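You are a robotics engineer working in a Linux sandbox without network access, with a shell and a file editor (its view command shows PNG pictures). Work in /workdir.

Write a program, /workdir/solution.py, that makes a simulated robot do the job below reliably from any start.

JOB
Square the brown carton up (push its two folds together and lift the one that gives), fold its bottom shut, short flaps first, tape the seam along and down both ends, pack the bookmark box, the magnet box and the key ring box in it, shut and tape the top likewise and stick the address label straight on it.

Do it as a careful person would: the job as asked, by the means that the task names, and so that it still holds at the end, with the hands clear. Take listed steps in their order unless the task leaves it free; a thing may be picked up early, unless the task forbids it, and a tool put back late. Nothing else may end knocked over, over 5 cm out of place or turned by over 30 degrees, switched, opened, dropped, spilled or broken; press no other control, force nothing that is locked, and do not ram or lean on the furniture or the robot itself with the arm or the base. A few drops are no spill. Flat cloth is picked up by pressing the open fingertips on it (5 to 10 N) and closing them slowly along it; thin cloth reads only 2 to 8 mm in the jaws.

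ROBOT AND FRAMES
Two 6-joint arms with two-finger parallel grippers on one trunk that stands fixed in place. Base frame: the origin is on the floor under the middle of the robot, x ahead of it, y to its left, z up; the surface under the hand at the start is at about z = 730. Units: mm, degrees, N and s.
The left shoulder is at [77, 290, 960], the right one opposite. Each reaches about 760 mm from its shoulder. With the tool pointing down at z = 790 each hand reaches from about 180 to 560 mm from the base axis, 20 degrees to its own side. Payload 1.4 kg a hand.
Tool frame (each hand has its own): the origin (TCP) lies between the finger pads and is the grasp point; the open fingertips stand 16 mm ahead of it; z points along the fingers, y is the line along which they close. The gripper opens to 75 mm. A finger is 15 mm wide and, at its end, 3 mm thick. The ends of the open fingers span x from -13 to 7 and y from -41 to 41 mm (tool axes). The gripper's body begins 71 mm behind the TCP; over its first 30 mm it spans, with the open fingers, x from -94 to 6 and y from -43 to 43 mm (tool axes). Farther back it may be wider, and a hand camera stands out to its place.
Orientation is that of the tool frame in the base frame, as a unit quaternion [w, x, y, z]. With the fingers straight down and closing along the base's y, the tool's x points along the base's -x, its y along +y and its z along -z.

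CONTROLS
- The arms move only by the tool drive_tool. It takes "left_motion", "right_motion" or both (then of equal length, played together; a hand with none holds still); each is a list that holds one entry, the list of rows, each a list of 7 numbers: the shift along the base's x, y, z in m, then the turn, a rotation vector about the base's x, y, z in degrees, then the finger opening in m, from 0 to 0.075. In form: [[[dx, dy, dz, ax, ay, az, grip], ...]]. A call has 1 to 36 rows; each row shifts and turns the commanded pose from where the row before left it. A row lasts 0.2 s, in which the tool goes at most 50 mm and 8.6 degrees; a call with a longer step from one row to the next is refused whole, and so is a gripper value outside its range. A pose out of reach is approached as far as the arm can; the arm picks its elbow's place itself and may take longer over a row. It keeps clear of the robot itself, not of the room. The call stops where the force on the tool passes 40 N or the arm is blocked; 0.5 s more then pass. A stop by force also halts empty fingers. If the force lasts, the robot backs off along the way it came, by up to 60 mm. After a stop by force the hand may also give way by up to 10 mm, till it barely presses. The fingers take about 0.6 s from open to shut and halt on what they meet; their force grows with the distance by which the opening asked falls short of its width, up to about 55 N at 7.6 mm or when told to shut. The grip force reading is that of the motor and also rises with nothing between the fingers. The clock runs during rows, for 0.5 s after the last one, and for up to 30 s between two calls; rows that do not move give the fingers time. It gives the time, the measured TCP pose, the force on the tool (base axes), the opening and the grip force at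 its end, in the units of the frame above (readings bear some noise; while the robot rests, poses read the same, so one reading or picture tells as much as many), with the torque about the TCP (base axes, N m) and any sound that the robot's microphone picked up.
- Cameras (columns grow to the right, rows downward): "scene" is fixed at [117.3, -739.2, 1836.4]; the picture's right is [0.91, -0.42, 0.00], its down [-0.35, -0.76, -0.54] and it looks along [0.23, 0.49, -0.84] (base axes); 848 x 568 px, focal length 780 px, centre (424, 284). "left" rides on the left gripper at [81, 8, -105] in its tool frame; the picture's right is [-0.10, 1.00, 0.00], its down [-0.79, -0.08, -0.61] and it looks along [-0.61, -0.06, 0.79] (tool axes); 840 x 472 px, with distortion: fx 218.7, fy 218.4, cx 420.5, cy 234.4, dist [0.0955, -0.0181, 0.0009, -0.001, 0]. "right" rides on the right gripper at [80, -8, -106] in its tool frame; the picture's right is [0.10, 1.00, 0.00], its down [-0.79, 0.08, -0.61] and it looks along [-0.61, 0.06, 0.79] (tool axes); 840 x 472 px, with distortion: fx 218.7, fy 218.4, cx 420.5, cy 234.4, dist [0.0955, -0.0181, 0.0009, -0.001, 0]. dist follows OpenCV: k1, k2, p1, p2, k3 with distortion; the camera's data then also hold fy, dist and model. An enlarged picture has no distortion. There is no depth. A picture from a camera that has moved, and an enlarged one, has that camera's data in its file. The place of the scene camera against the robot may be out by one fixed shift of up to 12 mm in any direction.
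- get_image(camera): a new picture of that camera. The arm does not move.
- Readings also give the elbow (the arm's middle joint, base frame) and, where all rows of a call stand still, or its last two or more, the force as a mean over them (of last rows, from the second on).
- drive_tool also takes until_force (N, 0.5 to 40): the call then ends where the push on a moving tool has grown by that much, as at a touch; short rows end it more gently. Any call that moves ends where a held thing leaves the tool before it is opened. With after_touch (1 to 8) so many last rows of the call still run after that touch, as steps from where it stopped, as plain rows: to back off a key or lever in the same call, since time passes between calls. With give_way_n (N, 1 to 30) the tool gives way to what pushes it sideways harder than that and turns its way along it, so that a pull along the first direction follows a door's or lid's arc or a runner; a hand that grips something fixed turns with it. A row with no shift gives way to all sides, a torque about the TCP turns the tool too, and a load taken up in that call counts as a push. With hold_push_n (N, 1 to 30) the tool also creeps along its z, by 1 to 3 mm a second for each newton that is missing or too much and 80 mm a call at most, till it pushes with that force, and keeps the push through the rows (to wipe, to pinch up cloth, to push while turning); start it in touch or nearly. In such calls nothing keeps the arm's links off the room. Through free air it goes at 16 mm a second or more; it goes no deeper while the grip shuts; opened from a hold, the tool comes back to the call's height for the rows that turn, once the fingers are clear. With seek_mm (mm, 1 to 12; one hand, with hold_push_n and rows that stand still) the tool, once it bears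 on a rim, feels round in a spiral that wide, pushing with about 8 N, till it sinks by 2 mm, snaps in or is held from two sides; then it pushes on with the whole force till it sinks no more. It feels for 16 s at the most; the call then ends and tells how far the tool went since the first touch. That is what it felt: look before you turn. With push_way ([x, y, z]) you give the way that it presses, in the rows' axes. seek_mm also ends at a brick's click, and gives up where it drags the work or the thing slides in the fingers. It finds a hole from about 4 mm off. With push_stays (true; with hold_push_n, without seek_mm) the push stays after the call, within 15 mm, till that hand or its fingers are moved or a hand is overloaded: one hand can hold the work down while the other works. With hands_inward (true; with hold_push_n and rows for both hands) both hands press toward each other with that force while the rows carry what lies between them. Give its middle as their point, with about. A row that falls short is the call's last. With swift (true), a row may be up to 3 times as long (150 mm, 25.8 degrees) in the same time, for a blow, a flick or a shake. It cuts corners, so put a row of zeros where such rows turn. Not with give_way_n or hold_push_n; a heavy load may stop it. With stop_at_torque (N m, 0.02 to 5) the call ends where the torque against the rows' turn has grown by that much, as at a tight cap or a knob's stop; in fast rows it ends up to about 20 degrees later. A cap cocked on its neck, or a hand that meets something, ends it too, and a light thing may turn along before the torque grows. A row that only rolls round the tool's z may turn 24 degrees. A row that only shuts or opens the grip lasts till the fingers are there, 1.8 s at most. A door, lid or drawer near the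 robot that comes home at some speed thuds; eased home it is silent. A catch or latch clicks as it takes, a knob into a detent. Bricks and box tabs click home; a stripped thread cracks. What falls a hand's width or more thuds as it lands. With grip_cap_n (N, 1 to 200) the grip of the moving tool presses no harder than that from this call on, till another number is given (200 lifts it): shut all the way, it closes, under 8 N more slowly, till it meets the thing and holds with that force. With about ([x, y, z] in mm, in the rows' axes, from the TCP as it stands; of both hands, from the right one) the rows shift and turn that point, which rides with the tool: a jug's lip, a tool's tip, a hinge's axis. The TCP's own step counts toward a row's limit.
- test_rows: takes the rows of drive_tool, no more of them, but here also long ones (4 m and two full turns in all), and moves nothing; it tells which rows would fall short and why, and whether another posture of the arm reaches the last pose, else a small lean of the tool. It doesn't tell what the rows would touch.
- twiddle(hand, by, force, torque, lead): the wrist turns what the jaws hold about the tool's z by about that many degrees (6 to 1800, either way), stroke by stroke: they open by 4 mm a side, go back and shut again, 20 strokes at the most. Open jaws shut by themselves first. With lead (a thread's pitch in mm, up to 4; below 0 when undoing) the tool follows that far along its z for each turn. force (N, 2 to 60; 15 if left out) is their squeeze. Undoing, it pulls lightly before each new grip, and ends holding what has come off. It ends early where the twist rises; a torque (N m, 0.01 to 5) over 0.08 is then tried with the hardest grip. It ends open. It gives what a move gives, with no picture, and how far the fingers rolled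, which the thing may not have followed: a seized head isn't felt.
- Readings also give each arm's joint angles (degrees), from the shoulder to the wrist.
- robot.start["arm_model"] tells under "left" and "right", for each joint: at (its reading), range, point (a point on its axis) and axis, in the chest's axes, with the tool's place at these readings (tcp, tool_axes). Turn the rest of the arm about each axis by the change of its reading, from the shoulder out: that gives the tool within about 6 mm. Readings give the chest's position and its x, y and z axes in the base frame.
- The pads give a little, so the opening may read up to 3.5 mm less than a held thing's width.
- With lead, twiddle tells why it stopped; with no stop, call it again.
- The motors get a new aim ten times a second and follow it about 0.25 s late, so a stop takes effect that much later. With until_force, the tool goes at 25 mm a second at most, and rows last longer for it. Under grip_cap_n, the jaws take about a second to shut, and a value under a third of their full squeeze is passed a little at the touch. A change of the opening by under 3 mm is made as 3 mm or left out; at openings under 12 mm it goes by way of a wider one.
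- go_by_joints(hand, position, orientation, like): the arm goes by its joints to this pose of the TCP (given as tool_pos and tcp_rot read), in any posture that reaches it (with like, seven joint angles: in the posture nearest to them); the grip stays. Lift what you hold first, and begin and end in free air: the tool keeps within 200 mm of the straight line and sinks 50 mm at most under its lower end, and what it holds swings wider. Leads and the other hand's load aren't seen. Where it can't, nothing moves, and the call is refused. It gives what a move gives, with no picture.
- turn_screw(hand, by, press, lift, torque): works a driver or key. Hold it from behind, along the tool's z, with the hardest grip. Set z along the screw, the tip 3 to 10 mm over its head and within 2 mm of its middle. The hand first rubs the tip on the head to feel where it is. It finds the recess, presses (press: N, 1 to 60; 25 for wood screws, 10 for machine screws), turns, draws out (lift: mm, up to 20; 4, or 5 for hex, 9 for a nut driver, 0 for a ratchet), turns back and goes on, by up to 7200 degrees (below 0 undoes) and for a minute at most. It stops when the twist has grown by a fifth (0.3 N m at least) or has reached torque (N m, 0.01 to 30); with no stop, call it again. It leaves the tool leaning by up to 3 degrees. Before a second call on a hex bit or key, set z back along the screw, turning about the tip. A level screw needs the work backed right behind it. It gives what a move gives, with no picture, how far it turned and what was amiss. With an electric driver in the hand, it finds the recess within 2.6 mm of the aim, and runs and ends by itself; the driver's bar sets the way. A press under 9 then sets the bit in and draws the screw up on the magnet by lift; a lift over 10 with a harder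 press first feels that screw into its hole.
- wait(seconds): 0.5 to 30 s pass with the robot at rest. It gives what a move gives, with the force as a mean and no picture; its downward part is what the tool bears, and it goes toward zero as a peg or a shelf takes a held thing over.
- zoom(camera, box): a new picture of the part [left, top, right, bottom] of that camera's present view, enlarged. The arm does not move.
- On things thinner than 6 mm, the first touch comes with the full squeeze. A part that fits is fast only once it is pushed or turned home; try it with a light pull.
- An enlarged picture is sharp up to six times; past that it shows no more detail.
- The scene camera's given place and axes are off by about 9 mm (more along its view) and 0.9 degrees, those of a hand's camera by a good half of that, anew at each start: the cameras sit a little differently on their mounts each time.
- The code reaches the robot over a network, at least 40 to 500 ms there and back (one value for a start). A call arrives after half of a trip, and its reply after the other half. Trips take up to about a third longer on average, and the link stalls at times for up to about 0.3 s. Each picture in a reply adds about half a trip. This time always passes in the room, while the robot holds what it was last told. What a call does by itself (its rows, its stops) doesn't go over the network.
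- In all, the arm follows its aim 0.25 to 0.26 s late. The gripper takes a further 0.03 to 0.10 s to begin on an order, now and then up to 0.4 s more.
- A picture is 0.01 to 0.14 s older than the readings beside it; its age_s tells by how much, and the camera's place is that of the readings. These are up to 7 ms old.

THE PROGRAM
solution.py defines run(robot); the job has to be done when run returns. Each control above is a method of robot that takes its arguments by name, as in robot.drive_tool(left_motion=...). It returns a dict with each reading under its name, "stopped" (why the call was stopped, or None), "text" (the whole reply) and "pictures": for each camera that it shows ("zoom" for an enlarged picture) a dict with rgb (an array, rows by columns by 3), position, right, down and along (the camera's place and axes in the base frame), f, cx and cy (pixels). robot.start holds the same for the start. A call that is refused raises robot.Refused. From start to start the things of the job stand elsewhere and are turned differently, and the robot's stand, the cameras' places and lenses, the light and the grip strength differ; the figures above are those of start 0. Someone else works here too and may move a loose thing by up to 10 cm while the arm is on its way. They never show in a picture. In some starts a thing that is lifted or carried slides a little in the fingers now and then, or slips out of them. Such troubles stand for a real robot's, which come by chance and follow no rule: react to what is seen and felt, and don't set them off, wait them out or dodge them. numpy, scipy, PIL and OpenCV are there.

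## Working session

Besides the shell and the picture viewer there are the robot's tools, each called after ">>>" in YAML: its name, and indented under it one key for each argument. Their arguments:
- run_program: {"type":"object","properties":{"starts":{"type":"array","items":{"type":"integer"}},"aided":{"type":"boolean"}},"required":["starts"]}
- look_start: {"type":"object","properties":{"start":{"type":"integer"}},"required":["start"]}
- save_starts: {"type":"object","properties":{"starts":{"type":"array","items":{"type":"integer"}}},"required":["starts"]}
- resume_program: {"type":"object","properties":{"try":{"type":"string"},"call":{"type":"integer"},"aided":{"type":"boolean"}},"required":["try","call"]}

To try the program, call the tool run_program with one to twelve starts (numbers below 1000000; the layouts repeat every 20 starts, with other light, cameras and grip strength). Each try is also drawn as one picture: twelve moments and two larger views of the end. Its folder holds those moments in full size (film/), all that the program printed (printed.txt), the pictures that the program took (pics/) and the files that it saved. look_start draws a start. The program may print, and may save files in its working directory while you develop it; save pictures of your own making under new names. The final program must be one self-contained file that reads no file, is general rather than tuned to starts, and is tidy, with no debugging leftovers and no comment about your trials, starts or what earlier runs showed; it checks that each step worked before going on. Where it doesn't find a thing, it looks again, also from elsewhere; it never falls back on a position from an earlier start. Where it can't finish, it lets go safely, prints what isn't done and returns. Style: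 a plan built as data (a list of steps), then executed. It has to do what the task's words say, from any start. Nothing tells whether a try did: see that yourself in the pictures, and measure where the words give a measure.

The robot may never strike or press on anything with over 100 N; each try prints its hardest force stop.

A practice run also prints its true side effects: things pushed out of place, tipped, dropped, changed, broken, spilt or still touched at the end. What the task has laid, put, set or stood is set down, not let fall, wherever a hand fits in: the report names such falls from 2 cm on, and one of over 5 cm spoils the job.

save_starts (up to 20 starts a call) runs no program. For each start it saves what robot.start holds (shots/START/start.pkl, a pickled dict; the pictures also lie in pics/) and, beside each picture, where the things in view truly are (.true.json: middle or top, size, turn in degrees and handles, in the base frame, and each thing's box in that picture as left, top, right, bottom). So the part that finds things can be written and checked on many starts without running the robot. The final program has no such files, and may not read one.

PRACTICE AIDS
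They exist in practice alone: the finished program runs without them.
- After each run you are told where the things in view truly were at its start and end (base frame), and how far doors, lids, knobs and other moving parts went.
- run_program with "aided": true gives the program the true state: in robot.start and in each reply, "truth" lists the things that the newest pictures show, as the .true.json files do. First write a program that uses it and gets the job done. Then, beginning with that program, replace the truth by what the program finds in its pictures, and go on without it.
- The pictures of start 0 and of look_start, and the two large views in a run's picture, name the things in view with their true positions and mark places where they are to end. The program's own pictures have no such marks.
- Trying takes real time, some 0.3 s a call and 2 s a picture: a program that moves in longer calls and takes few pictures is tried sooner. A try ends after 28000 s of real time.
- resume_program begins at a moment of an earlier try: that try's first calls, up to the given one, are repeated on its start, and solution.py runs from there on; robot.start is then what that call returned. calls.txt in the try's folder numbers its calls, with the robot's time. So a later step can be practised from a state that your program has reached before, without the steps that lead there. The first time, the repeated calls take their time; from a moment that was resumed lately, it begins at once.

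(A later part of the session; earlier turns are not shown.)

```bash
cd /workdir/dev; cat > y1.py <<'E'
from off import *
print=builtins.print
job=upgrade(undump(open('/tmp/off/fail1.pkl','rb').read()))
print({k:(t.centre.round(),round(t.yaw)) for k,t in job.things.items()})
up=Carton(vec(0,0,0),np.eye(3),OPEN_SHEAR).resting()
res=[]
for x,y,yaw in itertools.product(range(290,420,10),range(-260,0,30),range(5,60,10)):
    p=up.placed(vec(x,y,0),yaw); sp=job.space(p,CARTON,overhang=25)
    if sp>0:
        e=job.rig.ease([over_shorts(p),short_pinch(p)],[CARTON]); res.append((min(sp,e),x,y,yaw,round(sp),round(e)))
res.sort(reverse=True); print([r[1:] for r in res[:14]])
sq=replace(up,shear=90.)
res=[]
for x,y,yaw in itertools.product(range(290,420,10),range(-200,0,25),range(-24,25,8)):
    p=sq.placed(vec(x,y,0),yaw); e=folding_ease(job,p,-5); res.append((round(e),x,y,yaw))
res.sort(reverse=True); print('fold',res[:10])
job.carton=sq.placed(vec(*res[0][1:3],0),res[0][3]).folded(left=72,right=72)
res=[]
for x,y,yaw in itertools.product(range(300,400,10),range(-220,-20,20),range(16,60,5)):
    p=job.carton.placed(vec(x,y,0),yaw); e=taping_ease(job,p,-5); res.append((round(e),x,y,yaw))
res.sort(reverse=True); print('tape',res[:10])
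job.carton=replace(job.carton.placed(vec(*res[0][1:3],0),res[0][3]).folded(**dict.fromkeys(SIDES,90)),taped=True)
res=[]
for x,y,yaw in itertools.product(range(310,400,10),range(-130,0,20),range(66,110,6)):
    p=job.carton.placed(vec(x,y,0),yaw); e=turning_ease(job,p,-8); res.append((round(e),x,y,yaw))
res.sort(reverse=True); print('turn',res[:10])
E
time python3 y1.py
```

```text
{'table': (array([ 99., 260., 730.]), 0), 'leaflet': (array([ 492., -246.,  730.]), 0), 'label feeder': (array([514.,  86., 805.]), -19), 'bookmark box': (array([319., 203., 742.]), 0), 'carton': (array([ 270., -254.,  738.]), -39), 'magnet box': (array([474., 219., 746.]), 0), 'key ring box': (array([234., 315., 774.]), 0), 'tape gun': (array([ 340., -620.,  759.]), 35)}
[(330, -110, 5, 75, 78), (330, -140, 5, 75, 83), (330, -170, 5, 75, 82), (330, -200, 5, 75, 81), (330, -80, 5, 75, 73), (320, -110, 5, 73, 76), (320, -140, 5, 73, 81), (320, -170, 5, 73, 73), (320, -200, 5, 73, 73), (320, -80, 5, 73, 71), (330, -230, 5, 75, 68), (320, -50, 5, 72, 68), (320, -230, 5, 73, 68), (340, -80, 5, 65, 75)]
fold [(43, 320, -25, 16), (40, 310, -25, 16), (39, 330, -25, 16), (35, 310, -25, 8), (34, 320, -50, 16), (34, 310, -50, 16), (33, 330, -50, 16), (30, 340, -25, 16), (30, 310, -50, 8), (30, 300, -25, 16)]
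tape [(9, 340, -140, 26), (9, 330, -120, 26), (8, 350, -100, 31), (8, 350, -120, 31), (8, 350, -140, 31), (8, 350, -160, 31), (8, 350, -180, 31), (8, 350, -220, 31), (8, 340, -120, 26), (7, 350, -120, 26)]
turn [(16, 330, -10, 96), (16, 320, -10, 96), (16, 310, -10, 96), (15, 310, -10, 102), (14, 320, -10, 90), (12, 340, -10, 96), (12, 340, -30, 96), (12, 310, -10, 90), (11, 330, -10, 90), (11, 330, -30, 96)]
real	0m23.641s
user	0m23.757s
sys	0m0.040s
```

```bash
cd /workdir/dev; cat > y2.py <<'E'
from off import *
print=builtins.print
job=upgrade(undump(open('/tmp/off/fail5.pkl','rb').read()))
job.carton=job.carton.placed(vec(380,-160,0),36)
f=job.things[FEEDER]; print(f.centre,f.yaw)
for dip,side in itertools.product((15,22,30),(1,-1)):
  for skew in range(-72,73,12):
    hold=Hold(skew,dip,side)
    taking = [label_pinch(f, hold, -35), label_pinch(f, hold, 20), *peeling(f, hold)]
    a=[round(job.rig.ease([{LEFT:aim}],[FEEDER,CARTON])) for aim in taking]
    laying = [label_lay(job.carton, hold, along, up) for along, up in ((28, 85), (37, 8), (82, 8), (150, 50))]
    if min(a[:2])>-10: print(hold,a,round(job.rig.ease([{LEFT:aim} for aim in taking],[FEEDER])),[round(job.rig.ease([{LEFT: aim, "at": job.carton}],[CARTON])) for aim in laying])
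E
python3 y2.py; grep -n "def sideways" -A6 ../fin/a_geometry.py;  grep -n "def leaning" -A6 ../fin/a_geometry.py; grep -n "def best" -A14 ../fin/a_geometry.py
```

```text
[429.8  95.7 805. ] 3.4296742862170504
Hold(skew=24, dip=15, side=1) [6, 45, 35, -3, -37, -20] -37 [76, -1, 11, 29]
Hold(skew=36, dip=15, side=1) [14, 49, 37, -4, -11, -206] -206 [76, -1, 4, 33]
Hold(skew=-72, dip=15, side=-1) [26, 36, 37, 21, -18, 10] -18 [-222, -217, 14, 32]
Hold(skew=-60, dip=15, side=-1) [0, 3, -203, -214, -223, -216] -223 [54, 14, 14, 50]
Hold(skew=12, dip=22, side=1) [-7, 43, 25, -1, 2, 9] -7 [89, 15, 19, 39]
Hold(skew=24, dip=22, side=1) [15, 66, 45, 7, -11, 11] -11 [88, 11, 18, 39]
Hold(skew=36, dip=22, side=1) [19, 67, 42, 5, 2, 4] -32 [88, 11, 14, 43]
Hold(skew=-72, dip=22, side=-1) [39, 47, 49, 23, -3, 18] -3 [-222, -216, 20, 53]
Hold(skew=-60, dip=22, side=-1) [38, 45, 47, 8, -3, -203] -203 [75, 20, 20, 71]
Hold(skew=-60, dip=30, side=1) [15, 34, 34, 10, -204, -204] -204 [-241, -241, -245, -252]
Hold(skew=-48, dip=30, side=1) [3, 41, 32, 8, -202, -201] -202 [-220, -220, -223, -228]
Hold(skew=-36, dip=30, side=1) [7, 38, 33, 18, -10, 16] -10 [-204, -204, -205, -209]
Hold(skew=-24, dip=30, side=1) [4, 41, 28, 17, -8, 24] -8 [28, 26, 26, 21]
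Hold(skew=-12, dip=30, side=1) [4, 41, 28, 17, -1, 23] -1 [60, 25, 29, 58]
Hold(skew=0, dip=30, side=1) [7, 48, 34, 19, 8, 23] 7 [90, 25, 27, 55]
Hold(skew=12, dip=30, side=1) [16, 63, 45, 24, 13, 24] 13 [102, 25, 26, 53]
Hold(skew=24, dip=30, side=1) [25, 76, 59, 22, 21, 26] 6 [102, 25, 25, 53]
Hold(skew=36, dip=30, side=1) [28, 75, 56, 20, 26, 32] -18 [97, 25, 25, 57]
Hold(skew=48, dip=30, side=1) [10, 54, 49, 23, 20, -200] -200 [86, 25, 25, 64]
Hold(skew=-72, dip=30, side=-1) [54, 61, 64, 28, 14, 34] 14 [-222, -215, 27, 66]
Hold(skew=-60, dip=30, side=-1) [43, 60, 55, 16, 14, 10] 10 [70, 27, 27, 76]
Hold(skew=-48, dip=30, side=-1) [26, 57, 46, 10, -200, -202] -202 [108, 27, 27, 82]
Hold(skew=-36, dip=30, side=-1) [12, 50, 37, 10, -203, -204] -204 [104, 26, 27, 89]
Hold(skew=-24, dip=30, side=-1) [2, 43, 31, 7, -202, -201] -202 [103, 27, 27, 84]
Hold(skew=-12, dip=30, side=-1) [8, 34, 28, 9, -206, -215] -215 [103, 27, 27, 77]
107:def sideways(toward, dip, camera_side):
108-    """Fingers along a heading and dipping, one above the other; +1 has the camera on their left."""
109-    return leaning(toward, 90 - dip, 90 * camera_side)
110-
111-
112-def at_height(point, z):
113-    return vec(point[0], point[1], z)
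102:def leaning(toward, tilt=0.0, roll=0.0):
103-    """Fingers down, their tips leaning toward a heading; at roll 0 the camera trails."""
104-    return rz(toward) @ ry(180 - tilt) @ rz(roll)
105-
106-
107-def sideways(toward, dip, camera_side):
108-    """Fingers along a heading and dipping, one above the other; +1 has the camera on their left."""
138:def best(options, score, enough=math.inf):
139-    """The best option and its score; score(option, floor) may give up below the floor."""
140-    winner, floor = None, -math.inf
141-    for option in options:
142-        value = score(option, floor)
143-        if value > floor:
144-            winner, floor = option, value
145-            if floor >= enough:
146-                break
147-    return winner, floor
148-
149-
150-# ---------------------------------------------------------------- kinematics
151-
152-SHOULDER = {LEFT: vec(60, 300, 960), RIGHT: vec(60, -300, 960)}
```

```bash
cd /workdir; ls runs/*/state2[123]* 2>/dev/null; cat dev/off.py; cat dev/sf.py; grep -n "^def \|^class " fin/c_sight.py fin/e_find.py; du -sh runs; df -h . | tail -1
```

```text
runs/088_start2/state21_766.pkl
runs/089_start6/state21_849.pkl
runs/089_start6/state22_903.pkl
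runs/089_start6/state23_923.pkl
"""offline access to the final modules and to recorded runs"""
import sys,os,glob,types,json,pickle
os.makedirs('/tmp/off',exist_ok=True); os.chdir('/tmp/off')
_src=''.join(open(f).read() for f in sorted(glob.glob('/workdir/fin/[a-z]_*.py')))+open('/workdir/dev/hook.py').read()
mod=types.ModuleType('solution'); sys.modules['solution']=mod; exec(compile(_src,'/tmp/off/solution.py','exec'),mod.__dict__); open('/tmp/off/solution.py','w').write(_src)
globals().update({k:v for k,v in mod.__dict__.items() if not k.startswith('__')})
mod.Fixed=namedtuple('Fixed','solids'); mod.SPY[:]=[None]; mod._log=sys.stdout
def rundir(r): return sorted(glob.glob(f'/workdir/runs/{r}' if '_' in r else f'/workdir/runs/{r}*'))[0] if r else sorted(glob.glob('/workdir/runs/*'),key=os.path.getmtime)[-1]
def obj(r,name): return undump(open(glob.glob(f'{rundir(r)}/{name}*')[0],'rb').read())
def metas(r):
    f=open(rundir(r)+'/views.pkl','rb'); o=[]
    while True:
        try: o.append(pickle.load(f))
        except EOFError: return o
def views_of(r,rig=None,pick=None):
    fs=[f for f in sorted(glob.glob(rundir(r)+'/pics/*.png'),key=lambda f:int(os.path.basename(f).split('_')[0])) if not os.path.basename(f).startswith('000')]
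    M=metas(r); o=[]; fs=fs[len(fs)-M[-1]['number']:] if len(fs)>M[-1]['number'] and False else fs
    for k,m in enumerate(M):
        if pick is not None and k not in pick and k-len(M) not in pick: continue
        v=View.__new__(View); v.__dict__.update(m); v.file=fs[m['number']-1]; assert v.hand in v.file,(v.file,v.hand); v.rgb=cv2.imread(v.file)[...,::-1].copy()
        if rig: v.place(rig)
        o.append(v)
    return o
def save(im,n='a'): cv2.imwrite(f'/workdir/w/{n}.png',np.ascontiguousarray(im[...,::-1]))
def tile(ims,cols):
    ims=list(ims)+[np.zeros_like(ims[0])]*(-len(ims)%cols); return np.vstack([np.hstack(ims[i:i+cols]) for i in range(0,len(ims),cols)])
def true_things(s):
    T={}
    for f in glob.glob(f'/workdir/shots/{s%20}/pics/*.true.json'):
        for t in json.load(open(f))['things']: T[t['name']]=t
    return T

def shots(run,pics):
    """the views with these picture numbers, placed"""
    job=undump(open(sorted(glob.glob(rundir(run)+'/state*'))[0],'rb').read())
    return views_of(run,job.rig,[k for k,m in enumerate(metas(run)) if m['number'] in pics])
def drawn(v,things,col=(255,0,0),im=None):
    im=v.rgb.copy() if im is None else im
    for t in things:
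        for a,b in t.edges():
            P=np.linspace(t.at(*a),t.at(*b),8); px=v.pixels(P)
            if (((P-v.centre)@v.rotation)[:,2]>5).all(): cv2.polylines(im,[np.round(px*8).astype('i4')],False,col,1,cv2.LINE_AA,3)
    return im
"""sf.py RUN:PIC[:N] ... : a fit's edge samples over its last N views; green = borne out"""
from off import *
ims=[]
for a in sys.argv[1:]:
    r,p,*n=a.split(':'); p=int(p); d=obj(r,f'fit{p:03d}'); t=d['fit'].thing
    others=ROBOT_BODY+[b for k,o in d['things'].items() if k not in (d['name'],'table','unknown') for b in o.blocks()]
    for v in shots(r,range(p-int((n or [1])[0])+1,p+1)):
        P,T=edge_points(t,edge_samples(t,6)); px,nm,sc=in_picture(v,P,T); use=v.shows(P,px)&(sc>.15)&~hidden(v.centre,P,t.screens()+others)
        im=v.rgb.copy()
        if use.any():
            for q,s in zip(px[use],edge_offsets(v,px[use],nm[use],2)[1]): cv2.circle(im,tuple(np.round(q).astype(int).tolist()),1,(0,255,0) if s>.33 else (255,0,0),-1)
        cv2.putText(im,f'{a} {v.hand} {d["fit"].match:.2f}',(3,14),0,.5,(255,255,255)); ims.append(im)
save(tile(ims,2))
fin/c_sight.py:8:def edge_strength(slope_x, slope_y, cos, sin):
fin/c_sight.py:16:class View:
fin/c_sight.py:96:def sheet_points(sheet, pixels=None):
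fin/c_sight.py:102:def from_above(z, step=1.0, far=850, near=120, left=420, right=-760):
fin/c_sight.py:120:def landmarks(view, sheet):
fin/c_sight.py:139:def pair_up(a, b, coplanar):
fin/c_sight.py:152:def match_views(views):
fin/c_sight.py:164:def leaflet_plane(values):
fin/c_sight.py:169:def mismatch(matches, first, second, leaflet):
fin/c_sight.py:182:def adjusted(model, change):
fin/c_sight.py:188:def nudged(cameras, change):
fin/c_sight.py:193:def calibrate(rig, views):
fin/e_find.py:9:def edge_samples(thing, spacing=None):
fin/e_find.py:17:def edge_points(thing, samples):
fin/e_find.py:22:def hidden(eye, points, blocks):
fin/e_find.py:35:def in_picture(view, points, tangents):
fin/e_find.py:42:def rough_fits(thing, views, others, spans, keep=4):
fin/e_find.py:77:def edge_offsets(view, pixels, normals, reach):
fin/e_find.py:91:def refine(thing, views, others, names, reaches=(7, 6, 5, 4, 3, 3, 2.5, 2, 2)):
fin/e_find.py:119:def worth(fit):
fin/e_find.py:123:def locate(thing, views, others, spans, free=()):
fin/e_find.py:130:def colours_from_above(views, sheet):
fin/e_find.py:140:def table_tints(views):
fin/e_find.py:149:def coloured(hue):
fin/e_find.py:156:def white_on_dark(colours):
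fin/e_find.py:160:def spot(views, tints, z, likeness, shapes, yaws, near=None, step=3):
fin/e_find.py:188:def find_box(name, views, tints, others, near=None, floor=TABLE_Z):
fin/e_find.py:196:def find_gun(views, tints, others, near=None):
fin/e_find.py:203:def find_feeder(views, tints, others, near=None):
fin/e_find.py:210:def find_leaflet(views, face):
fin/e_find.py:221:def find_table(views, others):
fin/e_find.py:225:def likely_shapes(carton):
fin/e_find.py:237:def find_carton(guesses, views, others):
fin/e_find.py:250:def find_flat_carton(views, others):
1.6G	runs
/dev/vda        252G  3.3G   78G   5% /
```

```bash
cd /workdir; cat fin/e_find.py; sed -n '/^class View/,/^def /p' fin/c_sight.py
```

```text
# ---------------------------------------------------------------- finding things in views

Fit = namedtuple("Fit", "thing match seen")
Fit.__doc__ = "A fitted thing, the share of its visible edges that the views bear out, and their length (mm)."


def edge_samples(thing, spacing=None):
    """For points along the thing's sharp edges: which edge each lies on, and how far along it."""
    edges = np.array(thing.edges())
    counts = np.maximum(1, np.round(np.linalg.norm(edges[:, 1] - edges[:, 0], axis=1) / (spacing or thing.spacing)))
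    counts = counts.astype(int) * thing.sharp()
    return np.repeat(np.arange(len(edges)), counts), np.concatenate([(np.arange(n) + 0.5) / max(n, 1) for n in counts])


def edge_points(thing, samples):
    edges = np.array(thing.edges())[samples[0]] @ thing.rotation.T + thing.centre
    return edges[:, 0] + (edges[:, 1] - edges[:, 0]) * samples[1][:, None], unit(edges[:, 1] - edges[:, 0])


def hidden(eye, points, blocks):
    """Which points lie behind one of the blocks."""
    if not blocks:
        return np.zeros(len(points), bool)
    solids = stacked(blocks)
    start = (eye - solids.centre)[:, None] @ solids.rotation
    way = unit(points - eye) @ solids.rotation + 1e-9
    half = np.maximum(solids.half - 1.5, 0.1)[:, None]
    a, b = (-half - start) / way, (half - start) / way
    entry, leave = np.minimum(a, b).max(-1), np.maximum(a, b).min(-1)
    return ((entry < leave) & (entry > 0) & (entry < np.linalg.norm(points - eye, axis=1) - 2.5)).any(0)


def in_picture(view, points, tangents):
    """Pixels of edge points, the edges' normals there, and pixels per mm along them."""
    pixels = view.pixels(points)
    along = view.pixels(points + tangents) - pixels + 1e-9
    return pixels, unit(along)[:, ::-1] * (1, -1), np.linalg.norm(along, axis=1)


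def rough_fits(thing, views, others, spans, keep=4):
    """Tries all poses and shapes within the spans, coarsely. Gives the best few that differ."""
    def steps(name, step):
        return step * np.arange(-(spans.get(name, 0) // step), spans.get(name, 0) // step + 1)

    size = np.linalg.norm(np.reshape(thing.edges(), (-1, 3)), axis=1).max()
    shifts = np.array([(x, y, 0) for x in steps("x", 7) for y in steps("y", 7)], "f4")
    names = [name for name in spans if name not in ("x", "y")]
    results = []
    for amounts in itertools.product(*(steps(name, min(6, 600 / size) if name == "yaw" else 6) for name in names)):
        shape = thing
        for name, amount in zip(names, amounts):
            shape = shape.varied(name, amount)
        points, tangents = edge_points(shape, edge_samples(shape, 1.6 * shape.spacing))
        screens, score = shape.screens(), np.zeros(len(shifts))
        for view in views:
            plain = ~hidden(view.centre, points, screens + (others if len(shifts) < 200 else []))
            normals = in_picture(view, points[plain], tangents[plain])[1]
            directions = np.round(np.degrees(np.arctan2(normals[:, 1], normals[:, 0])) / 22.5).astype(int) % 8
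            moved = points[plain].astype("f4") + shifts[:, None]
            pixels = view.pixels(moved)
            shown = view.shows(moved, pixels)
            cell = np.where(shown[..., None], pixels / 2 + 0.5, 0).astype(int)
            score += ((view.edge_maps[directions, cell[..., 1], cell[..., 0]].astype("f4") - 0.4) * shown).sum(1)
        results += [(score[i], replace(shape, centre=shape.centre + shifts[i])) for i in np.argsort(-score)[:12]]
    chosen, samples = [], edge_samples(thing, 4 * thing.spacing)
    for _, shape in sorted(results, key=lambda result: -result[0]):
        points = edge_points(shape, samples)[0]
        if all(np.linalg.norm(points - other, axis=1).max() > 17 for _, other in chosen):
            chosen.append((shape, points))
            if len(chosen) == keep:
                break
    return [shape for shape, _ in chosen]


def edge_offsets(view, pixels, normals, reach):
    """How far along its normal the best edge lies from each pixel, and how strong that is."""
    offsets = np.arange(-reach - 0.5, reach + 0.51, 0.5)
    grid = (pixels[:, None] + offsets[:, None] * normals[:, None]).astype("f4")
    sideways_ = (1.5 * normals[:, None, ::-1] * (1, -1)).astype("f4")
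    slopes = (sum(cv2.remap(image, grid + k * sideways_, None, cv2.INTER_LINEAR) / 3 for k in (-1, 0, 1))
              for image in view.slopes)
    strength = edge_strength(*slopes, normals[:, None, :1], normals[:, None, 1:])
    peaks = (strength[:, 1:-1] >= strength[:, :-2]) & (strength[:, 1:-1] >= strength[:, 2:])
    strength = strength[:, 1:-1] * peaks
    pick = (strength * np.exp(-(offsets[1:-1] / reach) ** 2 / 2)).argmax(1)
    return offsets[1:-1][pick], strength[np.arange(len(pick)), pick]


def refine(thing, views, others, names, reaches=(7, 6, 5, 4, 3, 3, 2.5, 2, 2)):
    """Draws the thing's edges onto those in the views, by varying the named values."""
    match = seen = 0
    for reach in reaches:
        samples = edge_samples(thing)
        points, tangents = edge_points(thing, samples)
        moved = [edge_points(thing.varied(name, 0.1), samples)[0] for name in names]
        screens, rows, found = thing.screens() + others, [], []
        for view in views:
            pixels, normals, scale = in_picture(view, points, tangents)
            use = view.shows(points, pixels) & (scale > 0.15) & ~hidden(view.centre, points, screens)
            if use.any():
                slopes = [((view.pixels(p[use]) - pixels[use]) * normals[use]).sum(1) / 0.1 for p in moved]
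                rows.append(np.reshape(slopes, (len(names), use.sum())).T)
                found.append(edge_offsets(view, pixels[use], normals[use], reach))
        if not rows:
            return Fit(thing, 0, 0)
        rows, (offset, strength) = np.vstack(rows), np.hstack(found)
        change = np.zeros(len(names))
        for _ in range(4):
            weight = strength ** 2 / (1 + ((offset - rows @ change) / (0.4 * reach)) ** 2)
            change = np.linalg.solve(rows.T @ (rows * weight[:, None]) + 0.05 * np.eye(len(names)), rows.T @ (weight * offset))
        for name, amount in zip(names, change):
            thing = thing.varied(name, amount)
        match, seen = float(np.mean(np.minimum(strength / 0.45, 1) ** 2)), len(offset) * thing.spacing
    return Fit(thing, match, seen)


def worth(fit):
    return (fit.match - 0.3) * fit.seen


def locate(thing, views, others, spans, free=()):
    """The best fit of a thing within the spans; the values named in free are only refined."""
    names = list(dict.fromkeys([*spans, *free]))
    fits = [refine(rough, views, others, names) for rough in rough_fits(thing, views, others, spans)]
    return max(fits, key=worth)


def colours_from_above(views, sheet):
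    """Each view's colours on a level sheet, and where it looks down on that steeply enough."""
    points = sheet_points(sheet)
    for view in views:
        colours, valid = view.sample(view.colours(), points)
        valid &= unit(view.centre - points)[..., 2] > 0.5
        valid &= ~hidden(view.centre, points.reshape(-1, 3), ROBOT_BODY).reshape(valid.shape)
        yield view, colours, valid


def table_tints(views):
    """For each camera: how it renders the colour of the table."""
    sheet, tints = from_above(TABLE_Z, 10, 520, 310, 150, -650), {}
    for hand in HANDS:
        colours = np.vstack([c[valid] for view, c, valid in colours_from_above(views, sheet) if view.hand == hand])
        tints[hand] = np.median(colours[colours[:, 0] > np.median(colours[:, 0])], 0)
    return tints


def coloured(hue):
    """A test for one colour, given as its difference from the table's."""
    def likeness(colours):
        return np.clip(2 - 2.5 * np.linalg.norm(colours[..., 1:] - hue, axis=-1) / norm(hue), 0, 1)
    return likeness


def white_on_dark(colours):
    return np.clip(colours[..., 0] + 0.6, -0.7, 0.7) * coloured(vec(-0.14, -0.26))(colours)


def spot(views, tints, z, likeness, shapes, yaws, near=None, step=3):
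    """Where shapes (outline and weight, the later ones on top) best cover a colour, seen from above."""
    sheet = from_above(z, step, left=560)
    total = count = 0
    for view, colours, valid in colours_from_above(views, sheet):
        total, count = total + likeness(colours - tints[view.hand]) * valid, count + valid
    image, points = (total / np.maximum(count, 1)).astype("f4"), sheet_points(sheet)
    allowed = True if near is None else np.linalg.norm(points[..., :2] - near[:2], axis=-1) < 170
    radius = int(max(np.linalg.norm(np.array(outline)[:, 0, :2], axis=1).max() for outline, _ in shapes) / step) + 2

    def answer(yaw):
        kernel = np.zeros((2 * radius + 1,) * 2, "f4")
        for outline, weight in shapes:
            corners = radius - (np.array(outline)[:, 0] @ rz(yaw).T)[:, 1::-1] / step
            cv2.fillPoly(kernel, [np.round(corners * 8).astype("i4")], weight, shift=3)
        cover = cv2.filter2D(image, -1, kernel / kernel[kernel > 0].sum(), borderType=cv2.BORDER_CONSTANT) * allowed
        return float(cover.max()), points.reshape(-1, 3)[cover.argmax()], yaw

    return max(map(answer, yaws), key=lambda result: result[0])


BOXES = {"bookmark box": ((160, 42, 24), vec(-0.34, -0.05)),
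         "magnet box": ((110, 55, 32), vec(-0.06, 0.17)),
         "key ring box": ((85, 52, 28), vec(0.18, -0.37))}
TEAL = vec(-0.8, -0.25)
NEARBY = {"x": 7, "y": 7, "yaw": 6}


def find_box(name, views, tints, others, near=None, floor=TABLE_Z):
    size, hue = BOXES[name]
    shapes = [(rectangle(0, 0, size[0] / 2 + 12, size[1] / 2 + 12, 0), -0.5), (rectangle(0, 0, size[0] / 2, size[1] / 2, 0), 1)]
    cover, place, yaw = spot(views, tints, floor + 0.7 * size[2], coloured(hue), shapes, range(-90, 90, 15), near)
    box = Box(at_height(place, floor + size[2] / 2), rz(yaw), size)
    return locate(box, views, others, {"x": 21, "y": 21, "yaw": 90}) if cover > 0.2 else Fit(box, 0, 0)


def find_gun(views, tints, others, near=None):
    shapes = [(circle(*GUN_HUB[:2], 50, 0), -1), (circle(*GUN_HUB[:2], 36, 0), 1), (rectangle(-88, -17, 64, 13, 0), 1)]
    cover, place, yaw = spot(views, tints, TABLE_Z + 50, coloured(TEAL), shapes, range(-180, 180, 5), near)
    gun = Gun(at_height(place, TABLE_Z + 29), rz(yaw))
    return locate(gun, views, others, {"x": 14, "y": 14, "yaw": 12}) if cover > 0.2 else Fit(gun, 0, 0)


def find_feeder(views, tints, others, near=None):
    shapes = [(rectangle(25, 0, 59, 60, 0), -1.5), (rectangle(0, 0, *LABEL_HALF, 0), 1)]
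    cover, place, yaw = spot(views, tints, TABLE_Z + 75, white_on_dark, shapes, range(-80, 81, 5), near)
    feeder = Feeder(place, rz(yaw))
    return locate(feeder, views, others, NEARBY) if cover > 0.2 else Fit(feeder, 0, 0)


def find_leaflet(views, face):
    """Fits the leaflet's outline, starting from points on its face."""
    middle = np.median(face, 0)
    normal = np.linalg.svd(face - face.mean(0), full_matrices=False)[2][2]
    rotation = rz(wrap(heading(normal), 0, 180))
    foot = middle - rotation @ ry(30)[:, 2] * (middle[2] - TABLE_Z) / cos_sin(30)[0]
    options = [Leaflet(foot + rotation @ (0, shift, 0), rotation) for shift in range(-140, 141, 8)]
    fits = [refine(leaflet, views, ROBOT_BODY, (), (4,)) for leaflet in options]
    return refine(max(fits, key=lambda fit: fit.match).thing, views, ROBOT_BODY, ("x", "y", "z", "yaw"))


def find_table(views, others):
    return locate(Table(vec(200, 270, TABLE_Z), np.eye(3)), views, others, {"x": 160, "y": 140}, ["yaw"])


def likely_shapes(carton):
    """What may have become of the carton when it was left to itself."""
    if not carton.upright:
        return [carton] if carton.under > 45 else [carton.sheared(shear) for shear in (FLAT_SHEAR, 14, 30, 46, 62, 80)]
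    loose = carton.sprung()
    shapes = [carton] + [loose] * (loose.flaps != carton.flaps)
    if carton.under < 45 and carton.flap("far") < 25:
        shapes += [replace(loose, shear=shear).placed(carton.centre, carton.yaw + (carton.shear - shear) / 2)
                   for shear in (52, 64, 76, 88, 102) if abs(shear - carton.shear) > 6]
    return shapes


def find_carton(guesses, views, others):
    """Looks widely round the guesses, whatever the carton's shear and flaps may have become."""
    fits = [locate(shape, views, others, {"x": 112, "y": 112, "yaw": 30}, ["shear"]) for guess in guesses for shape in likely_shapes(guess)]
    carton = max(fits, key=worth).thing
    if carton.upright and not carton.taped:
        for side in HANDS if carton.flap("far") < 25 else ():
            carton = locate(carton.folded(**{side: 36}), views, others, {side: 42}).thing
        for side in ("far", "near"):
            carton = locate(carton, views, others, {side: 24}).thing
        fits.append(locate(carton, views, others, {**NEARBY, "shear": 12}, SIDES))
    return max(fits, key=worth)


def find_flat_carton(views, others):
    carton = Carton(vec(400, -240, 0), ry(-90), FLAT_SHEAR).resting()
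    return locate(carton, views, others, {"x": 170, "y": 190, "yaw": 50})
class View:
    """A hand camera's picture, with the arms as they stood."""

    def __init__(self, rig, hand):
        picture = rig.robot.get_image(camera=hand)["pictures"][hand]
        self.hand, self.rgb = hand, picture["rgb"]
        self.focal, self.middle = vec(picture["f"], picture["fy"]), vec(picture["cx"], picture["cy"])
        self.distortion = vec(*picture["dist"])
        self.stance = {h: (rig[h].loaded_joints(), rig[h].gap()) for h in HANDS}
        self.place(rig)

    def place(self, rig):
        """Works out where the camera was, and how far each of its rays gets before it meets an arm."""
        self.centre, self.rotation = rig[self.hand].model.camera(self.stance[self.hand][0])
        bulk = np.vstack([balls(h, rig[h].model.links(q + rig[h].model.error(q)), gap) for h, (q, gap) in self.stance.items()])
        local, radius = (bulk[:, :3] - self.centre) @ self.rotation, bulk[:, 3]
        distance = np.linalg.norm(local, axis=1)
        keep = (distance > 2.6 * radius) & (distance > 60)
        local, radius, distance = local[keep], radius[keep] + 4, distance[keep]
        height, width = self.rgb.shape[:2]
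        grid = np.stack(np.meshgrid(np.arange(2, width, 4), np.arange(2, height, 4)), -1)
        hit = self.rays(grid).astype("f4") @ unit(local).T.astype("f4") > np.sqrt(1 - (radius / distance) ** 2)
        order = np.argsort(distance)
        self.free_range = np.where(hit.any(-1), distance[order][hit[..., order].argmax(-1)], np.inf)

    def colours(self):
        """Logarithms of brightness, of red over green and of green over blue."""
        red, green, blue = cv2.split(np.log(self.rgb.astype("f4") + 8))
        return cv2.merge([cv2.GaussianBlur(layer, (0, 0), blur)
                          for layer, blur in (((red + green + blue) / 3, 0.9), (red - green, 1.4), (green - blue, 1.4))])

    @cached_property
    def slopes(self):
        layers = self.colours() * np.float32((1, 2.5, 1.5))
        return [cv2.Sobel(layers, -1, *order, scale=SLOPE_SCALE / 8).astype("i2") for order in ((1, 0), (0, 1))]

    @cached_property
    def edge_maps(self):
        """At half size, for each of eight directions: how much of an edge lies near each pixel."""
        spread = cv2.getStructuringElement(cv2.MORPH_ELLIPSE, (7, 7))
        slopes = [slope.astype("f4") for slope in self.slopes]
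        maps = (cv2.dilate(edge_strength(*slopes, *cos_sin(22.5 * k)), spread) for k in range(8))
        return np.array([cv2.GaussianBlur(image, (0, 0), 2)[::2, ::2].astype("f2") for image in maps])

    def rays(self, pixels):
        """Directions in the camera's own frame."""
        lens = np.array([[self.focal[0], 0, self.middle[0]], [0, self.focal[1], self.middle[1]], [0, 0, 1]])
        flat = cv2.undistortPointsIter(pixels.reshape(-1, 1, 2).astype("f4"), lens, self.distortion, None, None,
                                       (cv2.TERM_CRITERIA_COUNT, 20, 0)).reshape(pixels.shape)
        return unit(np.concatenate([flat, np.ones(pixels.shape[:-1] + (1,))], -1))

    def pixels(self, points):
        local = (points - self.centre) @ self.rotation
        depth = np.maximum(local[..., 2], 1e-3)
        x, y = local[..., 0] / depth, local[..., 1] / depth
        k1, k2, p1, p2, _ = self.distortion
        r2 = np.minimum(x * x + y * y, 4.5)
        gain = 1 + k1 * r2 + k2 * r2 * r2
        bent = (x * gain + 2 * p1 * x * y + p2 * (r2 + 2 * x * x), y * gain + p1 * (r2 + 2 * y * y) + 2 * p2 * x * y)
        return np.stack(bent, -1) * self.focal + self.middle

    def shows(self, points, pixels=None):
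        """Which points are in the picture, with no arm before them."""
        pixels = self.pixels(points) if pixels is None else pixels
        size = self.rgb.shape[1::-1]
        inside = ((pixels > 4) & (pixels < np.subtract(size, 5))).all(-1)
        cell = np.where(inside[..., None], pixels / 4, 0).astype(int)
        return inside & (self.free_range[cell[..., 1], cell[..., 0]] > np.linalg.norm(points - self.centre, axis=-1))

    def sample(self, image, points):
        """An image of this view at a grid of points, and where that is valid."""
        pixels = self.pixels(points).astype("f4")
        values = cv2.remap(image, pixels[..., 0], pixels[..., 1], cv2.INTER_CUBIC, borderMode=cv2.BORDER_REPLICATE)
        return values, self.shows(points, pixels)


Sheet = namedtuple("Sheet", "origin across down size")
Sheet.__doc__ = "A plane seen as an image: the place of its first pixel, a pixel's two steps, width and height."


def sheet_points(sheet, pixels=None):
```

```bash
cd /workdir/dev; W=170 ./T 089_start6 21 | head -50; ls ../runs/089_start6/pics | tail -12; cat hook.py | head -80
```

```text
== 21 stick the label on
  see label p161 m1.00/384 [527,67,805] y-6 err[-2,1,0] -0.3 
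  see carton p162 m0.85/1360 [400,-116,783] y39 err[-2,-1,1]~1 sh92 fl[90,90,90,90] 
  see label p163 m1.00/348 [526,65,805] y-7 err[-3,-1,0] -0.5 
#859 take_label/m L[447,86,805] F[0,0,0] g26 
#861 take_label/m L[486,64,808] F[-2,-1,1] g26 
#863 take_label/g L[490,64,811] F[-1,2,3] g0 
#864 take_label/m L[364,78,873] F[1,-1,-2] g0 
  see carton p165 m0.55/1904 [397,-115,783] y39 err[-5,1,1]~1 sh92 fl[90,90,90,90] REJECTED
  see carton p166 m0.84/944 [399,-115,783] y39 err[-2,1,1]~1 sh92 fl[90,90,90,90] 
#875 stick_label/m L[407,-72,891] F[0,1,0] g0 
#878 stick_label/m L[403,-65,866] F[0,0,0] g0 
#879 stick_label/m L[402,-64,845] F[1,1,1] g0 
#882 stick_label/m R[456,-119,863] F[0,0,1] g0 
#885 stick_label/m R[449,-126,836] F[-3,-1,18] g0 d[-7,-4,-10] 
#886 stick_label/m R[434,-107,836] F[-2,-3,19] g0 d[-7,-4,-10] 
#887 stick_label/g L[400,-64,844] F[0,1,1] g14 
#888 stick_label/m L[372,-31,844] F[2,-1,0] g14 
#889 stick_label/m L[326,24,882] F[1,0,-1] g14 R[439,-103,848] F[2,1,-1] g0 
#890 stick_label/m R[419,-80,849] F[0,1,0] g0 
#891 stick_label/m R[420,-79,849] F[1,0,0] g0 
#892 stick_label/m R[387,-71,848] F[2,0,1] g0 
#893 stick_label/m R[388,-71,848] F[0,0,-1] g0 
#894 stick_label/m R[420,-46,851] F[-1,-2,0] g0 
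#895 stick_label/m R[419,-46,849] F[1,0,-1] g0 
#896 stick_label/m R[473,-111,850] F[-2,-1,0] g0 
#897 stick_label/m R[471,-110,847] F[-1,-1,-2] g0 
#898 stick_label/m R[440,-137,848] F[2,0,0] g0 
#899 stick_label/m R[441,-137,849] F[-2,-1,-1] g0 
#900 stick_label/m R[455,-121,917] F[-2,-1,0] g0 
== 21 done call 903 cpu 3


# ======================= DEV HOOKS =======================
import pickle, time, base64, zlib, traceback, copy, builtins, sys, types
np.set_printoptions(precision=1, suppress=True, linewidth=200)
_log = open('log.txt', 'w')
def log(*a): builtins.print(*a, file=_log, flush=True)
class Spy:
    def __init__(s, rb):
        s.rb, s.start, s.Refused, s.n, s.truth, s.r, s.pics = rb, rb.start, rb.Refused, 0, {}, rb.start, 0
        s.note(rb.start)
    def note(s, r):
        for t in r.get('truth', []): s.truth[t['name'].replace('brown carton ', '')] = t
    def __getattr__(s, name):
        def call(**k):
            r = getattr(s.rb, name)(**k); s.n += 1; s.note(r)
            if name in ('get_image', 'zoom'): s.pics += 1; return r
            s.r = r
            extra = [(l if 'out of reach' in l else l.split(';')[0][:110]) for l in r['text'].split('\n') if l and not l.startswith(('stops so far', 'left_', 'right_', 'time_s', 'chest', 'left joints', 'right joints'))]
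            f = sys._getframe(1); names = []
            while f:
                if f.f_code.co_name not in ('send', '<lambda>', 'run', '<module>', 'follow') and 'solution' in f.f_code.co_filename: names.append(f'{f.f_code.co_name}:{f.f_lineno}' if f.f_code.co_name not in ('move', 'travel', 'grip', 'settle', 'feel_down') else f.f_code.co_name[0])
                f = f.f_back
            hs = [h for h in HANDS if h + '_motion' in k]
            def true(h):
                q = vec(*r[h + '_joint angles'])[[0, 1, 3, 4, 5, 6]]; p, R = RIG[0][h].pose(q + RIG[0][h].model.error(q))
                if h == RIGHT and names[1:] and names[1].split(':')[0] in ('roll', 'climb'): c = RIG[0].things[CARTON]; return (p + R @ RIG[0][h].cargo.at(*GUN_ROLLER) - c.at(0, 0, 52.7)) @ c.rotation
                return p + R @ TIP
            def lag(h):
                if norm(r[h + '_contact_force']) < 7: return ''
                return ' d' + str(np.round(RIG[0][h].sent[0] + 1000 * np.sum(k[h + '_motion'][0], 0)[:3] - r[h + '_tool_pos']).astype(int).tolist())
            log(f'#{s.n}', '/'.join([n for n in names if len(n) > 1][:1] + [n for n in names if len(n) == 1][-1:]), *[f'{h[0].upper()}{true(h).round().astype(int).tolist()} F{np.round(r[h + "_contact_force"]).astype(int).tolist()} g{r[h + "_finger_gap"]:.0f}{lag(h)}'.replace(', ', ',') for h in hs], s.state(), *(['>>'] + extra if extra else []))
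            return r
        return call
    def state(s):
        T = s.truth; f = lambda n: (f'{T[n]["now"]:.0f}' if n in T else '?')
        o = (f'c{np.round(s.carton()[0]).astype(int).tolist()}'.replace(', ', ',') + ' w' + f('left wall') if 'left wall' in T else '') + ''.join(' ' + e[0] + ':' + ','.join(f(f'{a} {e} flap') for a in ('left', 'right', 'front', 'back')) for e in ('bottom', 'top') if 'left wall' in T)
        o = o.replace('-0,', '0,').replace('-0 ', '0 ')
        if o == getattr(s, 'last', None): return ''
        s.last = o; return o
    def carton(s):
        T = s.truth
        if 'right wall' in T: return ((vec(*T['left wall']['centre']) + T['right wall']['centre']) / 2,)
        return (vec(*T['left wall']['centre']),)
RIG = []; SPY = []; _views = open('views.pkl', 'wb')
_rig_init, _view_init = Rig.__init__, View.__init__
def _ri(self, robot): _rig_init(self, robot); RIG[:] = [self]
def _vi(self, rig, hand):
    _view_init(self, rig, hand); self.number = SPY[0].pics
    pickle.dump(dict({k: v for k, v in self.__dict__.items() if k not in ('rgb', 'free_range')}, truth=dict(SPY[0].truth), call=SPY[0].n), _views); _views.flush()
Rig.__init__, View.__init__ = _ri, _vi
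class Pk(pickle.Pickler):
    def persistent_id(s, o):
        if isinstance(o, Spy): return 'robot'
        if isinstance(o, View): return 'view'
        if o is _Job: return 'class _Job'
        if isinstance(o, type) and globals().get(o.__name__) is o and o.__module__ not in ('builtins', 'numpy'): return 'class ' + o.__name__
class Un(pickle.Unpickler):
    def persistent_load(s, i): return SPY[0] if i == 'robot' else None if i == 'view' else globals()[i[6:]]
def dump(o, name):
    with open(name, 'wb') as f: Pk(f).dump(o)
def undump(b):
    import io
    return Un(io.BytesIO(b)).load()
def upgrade(job):
    for k, v in dict(fold_force=17, holding=False, sealed=False, loads={}, lost=set(), last_seen=None).items(): job.__dict__.setdefault(k, v)
    return job
_sight = Job.sight_load
def _sl(self, hand, cameras, *more):
    arm = self.rig[hand]; a = arm.cargo; name = self.loads[hand].name
    if not globals().get('DRY'): dump(self, f'load{SPY[0].pics + len(cameras):03d}.pkl')
    try: _sight(self, hand, cameras, *more)
    finally:
        b = arm.cargo; p = GUN_ROLLER if name == GUN else vec(0, 0, 0); T = SPY[0].truth if SPY[0] else {}
        log(f'  load {name.split()[0]} p{SPY[0] and SPY[0].pics} shift{(b.at(*p) - a.at(*p)).round(1).tolist()} turn{turn_of(a.rotation.T @ b.rotation).round(1).tolist()}', truth_error(name, b.carried(arm.here()), T))
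Job.sight_load = _sl
def spy(robot): SPY[:] = [Spy(robot)]; return SPY[0]
_accept = Job.accept
def truth_error(name, thing, T):
    try:ls: cannot access '../runs/089_start6/pics': No such file or directory
```

```bash
cd /workdir/dev; cp -r ../fin /tmp/fin_ctx19; python3 - <<'E'
from ed import sub
# A: retreat, standing places
sub('h','''def stop_moments(carton, tilt):
    stop = fold_stop(carton, tilt)
    return [{LEFT: aim} for aim in (stop.pushing(rz(carton.yaw) @ (0, -20, 0)), stop.moved((0, 15, 15)), stop.up(70))]
''','''def off_stop(carton, stop):
    """The left hand's way out from under the wall that is about to lean over it."""
    near = [stop.moved(rz(carton.yaw) @ (0, 35, up)) for up in (15, 100)]
    return near + [near[-1].moved((-15, 95, 70))]


def stop_moments(carton, tilt):
    stop = fold_stop(carton, tilt)
    aims = (stop.pushing(rz(carton.yaw) @ (0, -20, 0)), stop.moved((0, 15, 15)), stop.up(70), off_stop(carton, stop)[-1].up(40))
    return [{LEFT: aim} for aim in aims]
''')
sub('h','''    rig.move(*({LEFT: stop.moved(out * across).up(up)} for out, up in ((35, 15), (35, 100), (130, 170))))
''','''    rig.move(*({LEFT: aim} for aim in off_stop(carton, stop)))
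''')
sub('h','''    for x, y in nearest_first(both_ways(20, 5), both_ways(30, 3)):
        place = upright.placed(vec(380 + x, -90 + y, 0), 35 - 0.8 * max(shear - 68, 0))
''','''    for yaw, (x, y) in itertools.product((35, 25, 15), nearest_first(both_ways(20, 5), both_ways(30, 3))):
        place = upright.placed(vec(380 + x, -90 + y, 0), yaw - 0.8 * max(shear - 68, 0))
''')
# C: grids
sub('i','nearest_first(both_ways(20, 3), both_ways(25, 3), both_ways(8, 1))','nearest_first(both_ways(20, 4), both_ways(25, 3), both_ways(8, 2))')
sub('j','nearest_first(both_ways(15, 3), both_ways(20, 3), both_ways(5, 2))','nearest_first(both_ways(15, 3) + [-60, -70, -80], both_ways(20, 3), both_ways(5, 2) + [-15, -20])')
sub('k','nearest_first(both_ways(20, 2), both_ways(20, 2), both_ways(10, 1))','nearest_first(both_ways(20, 2) + [-60, -80], both_ways(20, 2), both_ways(10, 1))')
# E: steering
sub('k','''    """The fingertips on a long wall: off its middle they turn the carton to the left."""''','''    """The fingertips on a long wall: off its middle they turn the carton."""''')
sub('k','def steering_tip(carton, hand, tool, off=0, along=70):','def steering_tip(carton, hand, tool, off, along):')
s=open('../fin/k_turn.py').read()
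a=s.index('def steering_tools'); b=s.index('def tipped(')
s=s[:a]+'''def lever(carton, target):
    """How far off the walls' middles the fingertips begin."""
    turn = wrap(target.yaw - carton.yaw)
    return math.copysign(70, turn) * (abs(turn) > 3)


def steering_tools(job, target, floor=-math.inf):
    def moments(hand, tool):
        return [{hand: steering_tip(job.carton, hand, tool, 25, first).up(60)},
                *({hand: steering_tip(place, hand, tool, 0, along), "at": place} for place, along in
                  ((job.carton, first), (turned, first), (turned, 0), (target, 0)))]
    turned, first = job.carton.placed(job.carton.centre, target.yaw), lever(job.carton, target)
    return {hand: best_tool(job, usual, partial(moments, hand), floor) for hand, usual in ((LEFT, (-100, 50, -150)), (RIGHT, (80, 40, 150)))}


def steer(job, target):
    """Turns the upright carton between two fingertips, then slides it between them."""
    rig, tools, first = job.rig, steering_tools(job, target), lever(job.carton, target)

    def tips(place, off=0, up=0, along=first):
        return {hand: steering_tip(place, hand, tools[hand][0], off, along).up(up) for hand in HANDS}

    job.approach(CARTON, tips(job.carton, 25, 60))
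    rig.move(tips(job.carton, 25))
    rig.settle(*HANDS)
    turned = job.carton.placed(job.carton.centre, target.yaw)
    if first:
        rig.move(*(tips(place) for place in [job.carton, *between(job.carton, turned, 4)]), speed=8)
        rig.move(tips(turned, 14), tips(turned, 14, 0, 0), speed=15)
    rig.move(tips(turned, -7, 0, 0), tips(target, -7, 0, 0), tips(target, 4, 0, 0), speed=8)
    job.carton = target
    rig.move(tips(target, 25, 0, 0), tips(target, 25, 60, 0))
    if not job.glance(CARTON, HANDS, spans={"x": 21, "y": 21, "yaw": 12}):
        job.find(CARTON, RIGHT)


def turning_spot(job, target):
    """The nearest place where the carton meets nothing as it is turned to the target's heading."""
    def score(place, floor):
        return min(job.space(stage, CARTON, overhang=25) for stage in between(place, place.placed(place.centre, target.yaw), 6))

    shifts = nearest_first(both_ways(12, 4), both_ways(20, 3))
    return best((job.carton.placed(job.carton.centre + (x, y, 0), job.carton.yaw) for x, y in shifts), score, 16)[0]


'''+s[b:]
open('../fin/k_turn.py','w').write(s)
sub('k','''        return [{RIGHT: foot_stop(carton, tool), "at": tipped(carton, 20)}, {RIGHT: foot_stop(carton, tool, 40).up(60)}]
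''','''        return [{RIGHT: foot_stop(carton, tool), "at": tipped(carton, 20)}, {RIGHT: foot_stop(carton, tool, 40).up(60)},
                *({RIGHT: foot_stop(carton, tool, 20).back(70).toward(receiver(carton, 44, 40), share)} for share in (0, 0.5))]
''')
sub('k','''    spots = nearest_first(both_ways(15, 2), both_ways(20, 2), both_ways(6, 1))
''','''    spots = nearest_first(both_ways(15, 2) + [-45, -60, -75], both_ways(20, 2), both_ways(6, 1) + [12, 18])
''')
sub('k','''    for _ in range(3):
        if abs(wrap(job.carton.yaw - target.yaw)) < 7 and norm(job.carton.centre - target.centre) < 25:
            return
        steer(job, target)
''','''    needed, spot = min(3, turning_ease(job, target, -5) - 5), turning_spot(job, target)
    if lever(job.carton, target) and displacement(job.carton, spot) > 1:
        steer(job, spot)
    for _ in range(3):
        if displacement(job.carton, target) < 32 and turning_ease(job, job.carton, needed) > needed:
            return
        steer(job, target)
''')
# B: boxes
sub('g','''    rig.move({hand: rig[hand].aim.up(55)}, speed=12)


def set_down''','''    lift_off(job, hand)


def lift_off(job, hand):
    """Raises the hand's load, drawing it away from anything that overhangs it."""
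    arm = job.rig[hand]
    ways = ([arm.aim.up(18), arm.aim.moved((x, y, 30)), arm.aim.moved((x, y, 55))] for x, y in nearest_first((0, -12, -24), both_ways(12, 2)))
    way = best(ways, lambda aims, floor: job.rig.ease([{hand: aim, "cargo": {hand: arm.cargo}} for aim in aims[1:]], (), floor), 12)[0]
    job.rig.move(*({hand: aim} for aim in way), speed=12)


def set_down''')
sub('g','''def best_move(job, hand, name, targets, enough=12):
    """The first of the targets that a box can be moved to with ease: the target and grasp, and the margin."""
    grasps = ((grasp, grasp_ease(job, hand, name, job.things[name], grasp, 2)) for grasp in BOX_GRASPS)
    grasps = list(itertools.islice(((grasp, margin) for grasp, margin in grasps if margin > 2), 30))
''','''def box_grasps(job, hand, name, box, least=2):
    """The grasps by which a hand can take a box, each with its margin."""
    grasps = ((grasp, grasp_ease(job, hand, name, box, grasp, least)) for grasp in BOX_GRASPS)
    return ((grasp, margin) for grasp, margin in grasps if margin > least)


def best_move(job, hand, name, targets, enough=12):
    """The first of the targets that a box can be moved to with ease: the target and grasp, and the margin."""
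    grasps = list(itertools.islice(box_grasps(job, hand, name, job.things[name]), 30))
''')
s=open('../fin/g_clear.py').read()
a=s.index('def clearing('); b=s.index('# -- the tape gun')
s=s[:a]+'''def clearing(job, names):
    """The fewest moves that get these boxes out of the way."""
    for order in (order for count in range(4) for order in itertools.permutations(BOXES, count)):
        moves = staging(job, order) if set(names) <= set(order) else None
        if moves is not None:
            return moves
    raise Trouble("there is no room to set the boxes aside")


def pass_on(job, hand, name, handy):
    """Has a hand lay a box at a place that is handy for the other hand."""
    spots = nearest_first(both_ways(25, 5), both_ways(20, 3), (0, 25, 50))
    places = (job.things[name].laid(job.things["table"], vec(350 + x, y, 0), yaw * SIDE[hand]) for x, y, yaw in spots)
    places = list(itertools.islice((place for place in places if job.space(place, name) > 22 and handy(place)), 12))
    move, margin = best_move(job, hand, name, [place.placed(place.centre, place.yaw + flip) for place in places for flip in (0, 180)])
    if margin < 2:
        raise Trouble(f"the {name} can't be taken where it lies")
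    move_box(job, hand, name, *move)


def clear_boxes(job):
    """Has the left hand set aside the boxes that lie in the carton's way. The right hand passes it those that it can't take."""
    for _ in range(3):
        in_the_way = [name for name in BOXES if job.things[name].outline[:, 1].min() < WORK_EDGE]
        near = [name for name in in_the_way if any(box_grasps(job, LEFT, name, job.things[name]))]
        for name, target, grasp in clearing(job, near):
            move_box(job, LEFT, name, target, grasp)
        for name in sorted(set(in_the_way) - set(near)):
            pass_on(job, RIGHT, name, lambda place: any(box_grasps(job, LEFT, name, place, 12)))


'''+s[b:]
open('../fin/g_clear.py','w').write(s)
s=open('../fin/l_pack.py').read()
a=s.index('def hand_over('); b=s.index('def lower_into_carton')
s=s[:a]+s[b:]
s=s.replace('''        hand_over(job, name)
''','''        if handing_ease(job, name, job.things[name], 8) <= 8:
            pass_on(job, LEFT, name, lambda place: handing_ease(job, name, place, 14) > 14)
''')
open('../fin/l_pack.py','w').write(s)
E
time A=1 V=1 python3 dry3.py 1 20 1 10 19 5 4 14
```

```text
1 ok 411c 90p 32s lttgr:41@340,-620,35 mttg:64 otc:9@340,-230,0(8s) stc:18 stc:24 stcu:9 stcu:9 ftsf:21@340,-105,0 ttc:9@330,-120,26(6s) ttco:12@340,-30,96 stcu:20 stcu:20 ftsf:29@380,-105,0 ttc:8@350,-160,31
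10 ok 402c 86p 10s lttgr:22@400,-600,35 mttg:43 stcu:20 stcu:20 ftsf:38@380,-80,0 ttc:18@410,-100,46 ttco:10@400,-50,78 stcu:20 stcu:20 ftsf:45@380,-80,0 ttc:18@410,-100,46
19 ok 374c 82p 10s lttgr:22@460,-600,35 mttg:29 stcu:20 stcu:20 ftsf:21@400,-80,8 ttc:22@410,-100,46 ttco:15@415,-30,84 stcu:20 stcu:20 ftsf:45@380,-80,0 ttc:19@425,-100,46
5 ok 411c 90p 27s lttgr:41@340,-660,35 mttg:62 otc:11@340,-270,-4(8s) stc:59 stc:36 stcu:11 stcu:11 ftsf:24@380,-105,0 ttc:17@380,-120,36 ttco:9@355,-50,84 stcu:20 stcu:20 ftsf:27@380,-105,0 ttc:16@380,-160,36 [15l feeder -0 move_box]
4 ok 415c 88p 12s lttgr:41@340,-660,35 mttg:57 stcu:16 stcu:16 ftsf:24@360,-80,8 ttc:22@410,-100,46 ttco:11@400,-50,78 stcu:20 stcu:20 ftsf:40@380,-80,0 ttc:17@395,-140,41
14 ok 424c 92p 11s lttgr:26@460,-620,35 mttg:26 otc:20@420,-170,4 stc:59 stc:78 stcu:20 stcu:20 ftsf:38@380,-80,0 ttc:18@410,-100,46 ttco:16@400,-50,78 stcu:20 stcu:20 ftsf:45@380,-80,0 ttc:22@425,-100,46
real	1m42.327s
user	1m41.941s
sys	0m0.096s
```

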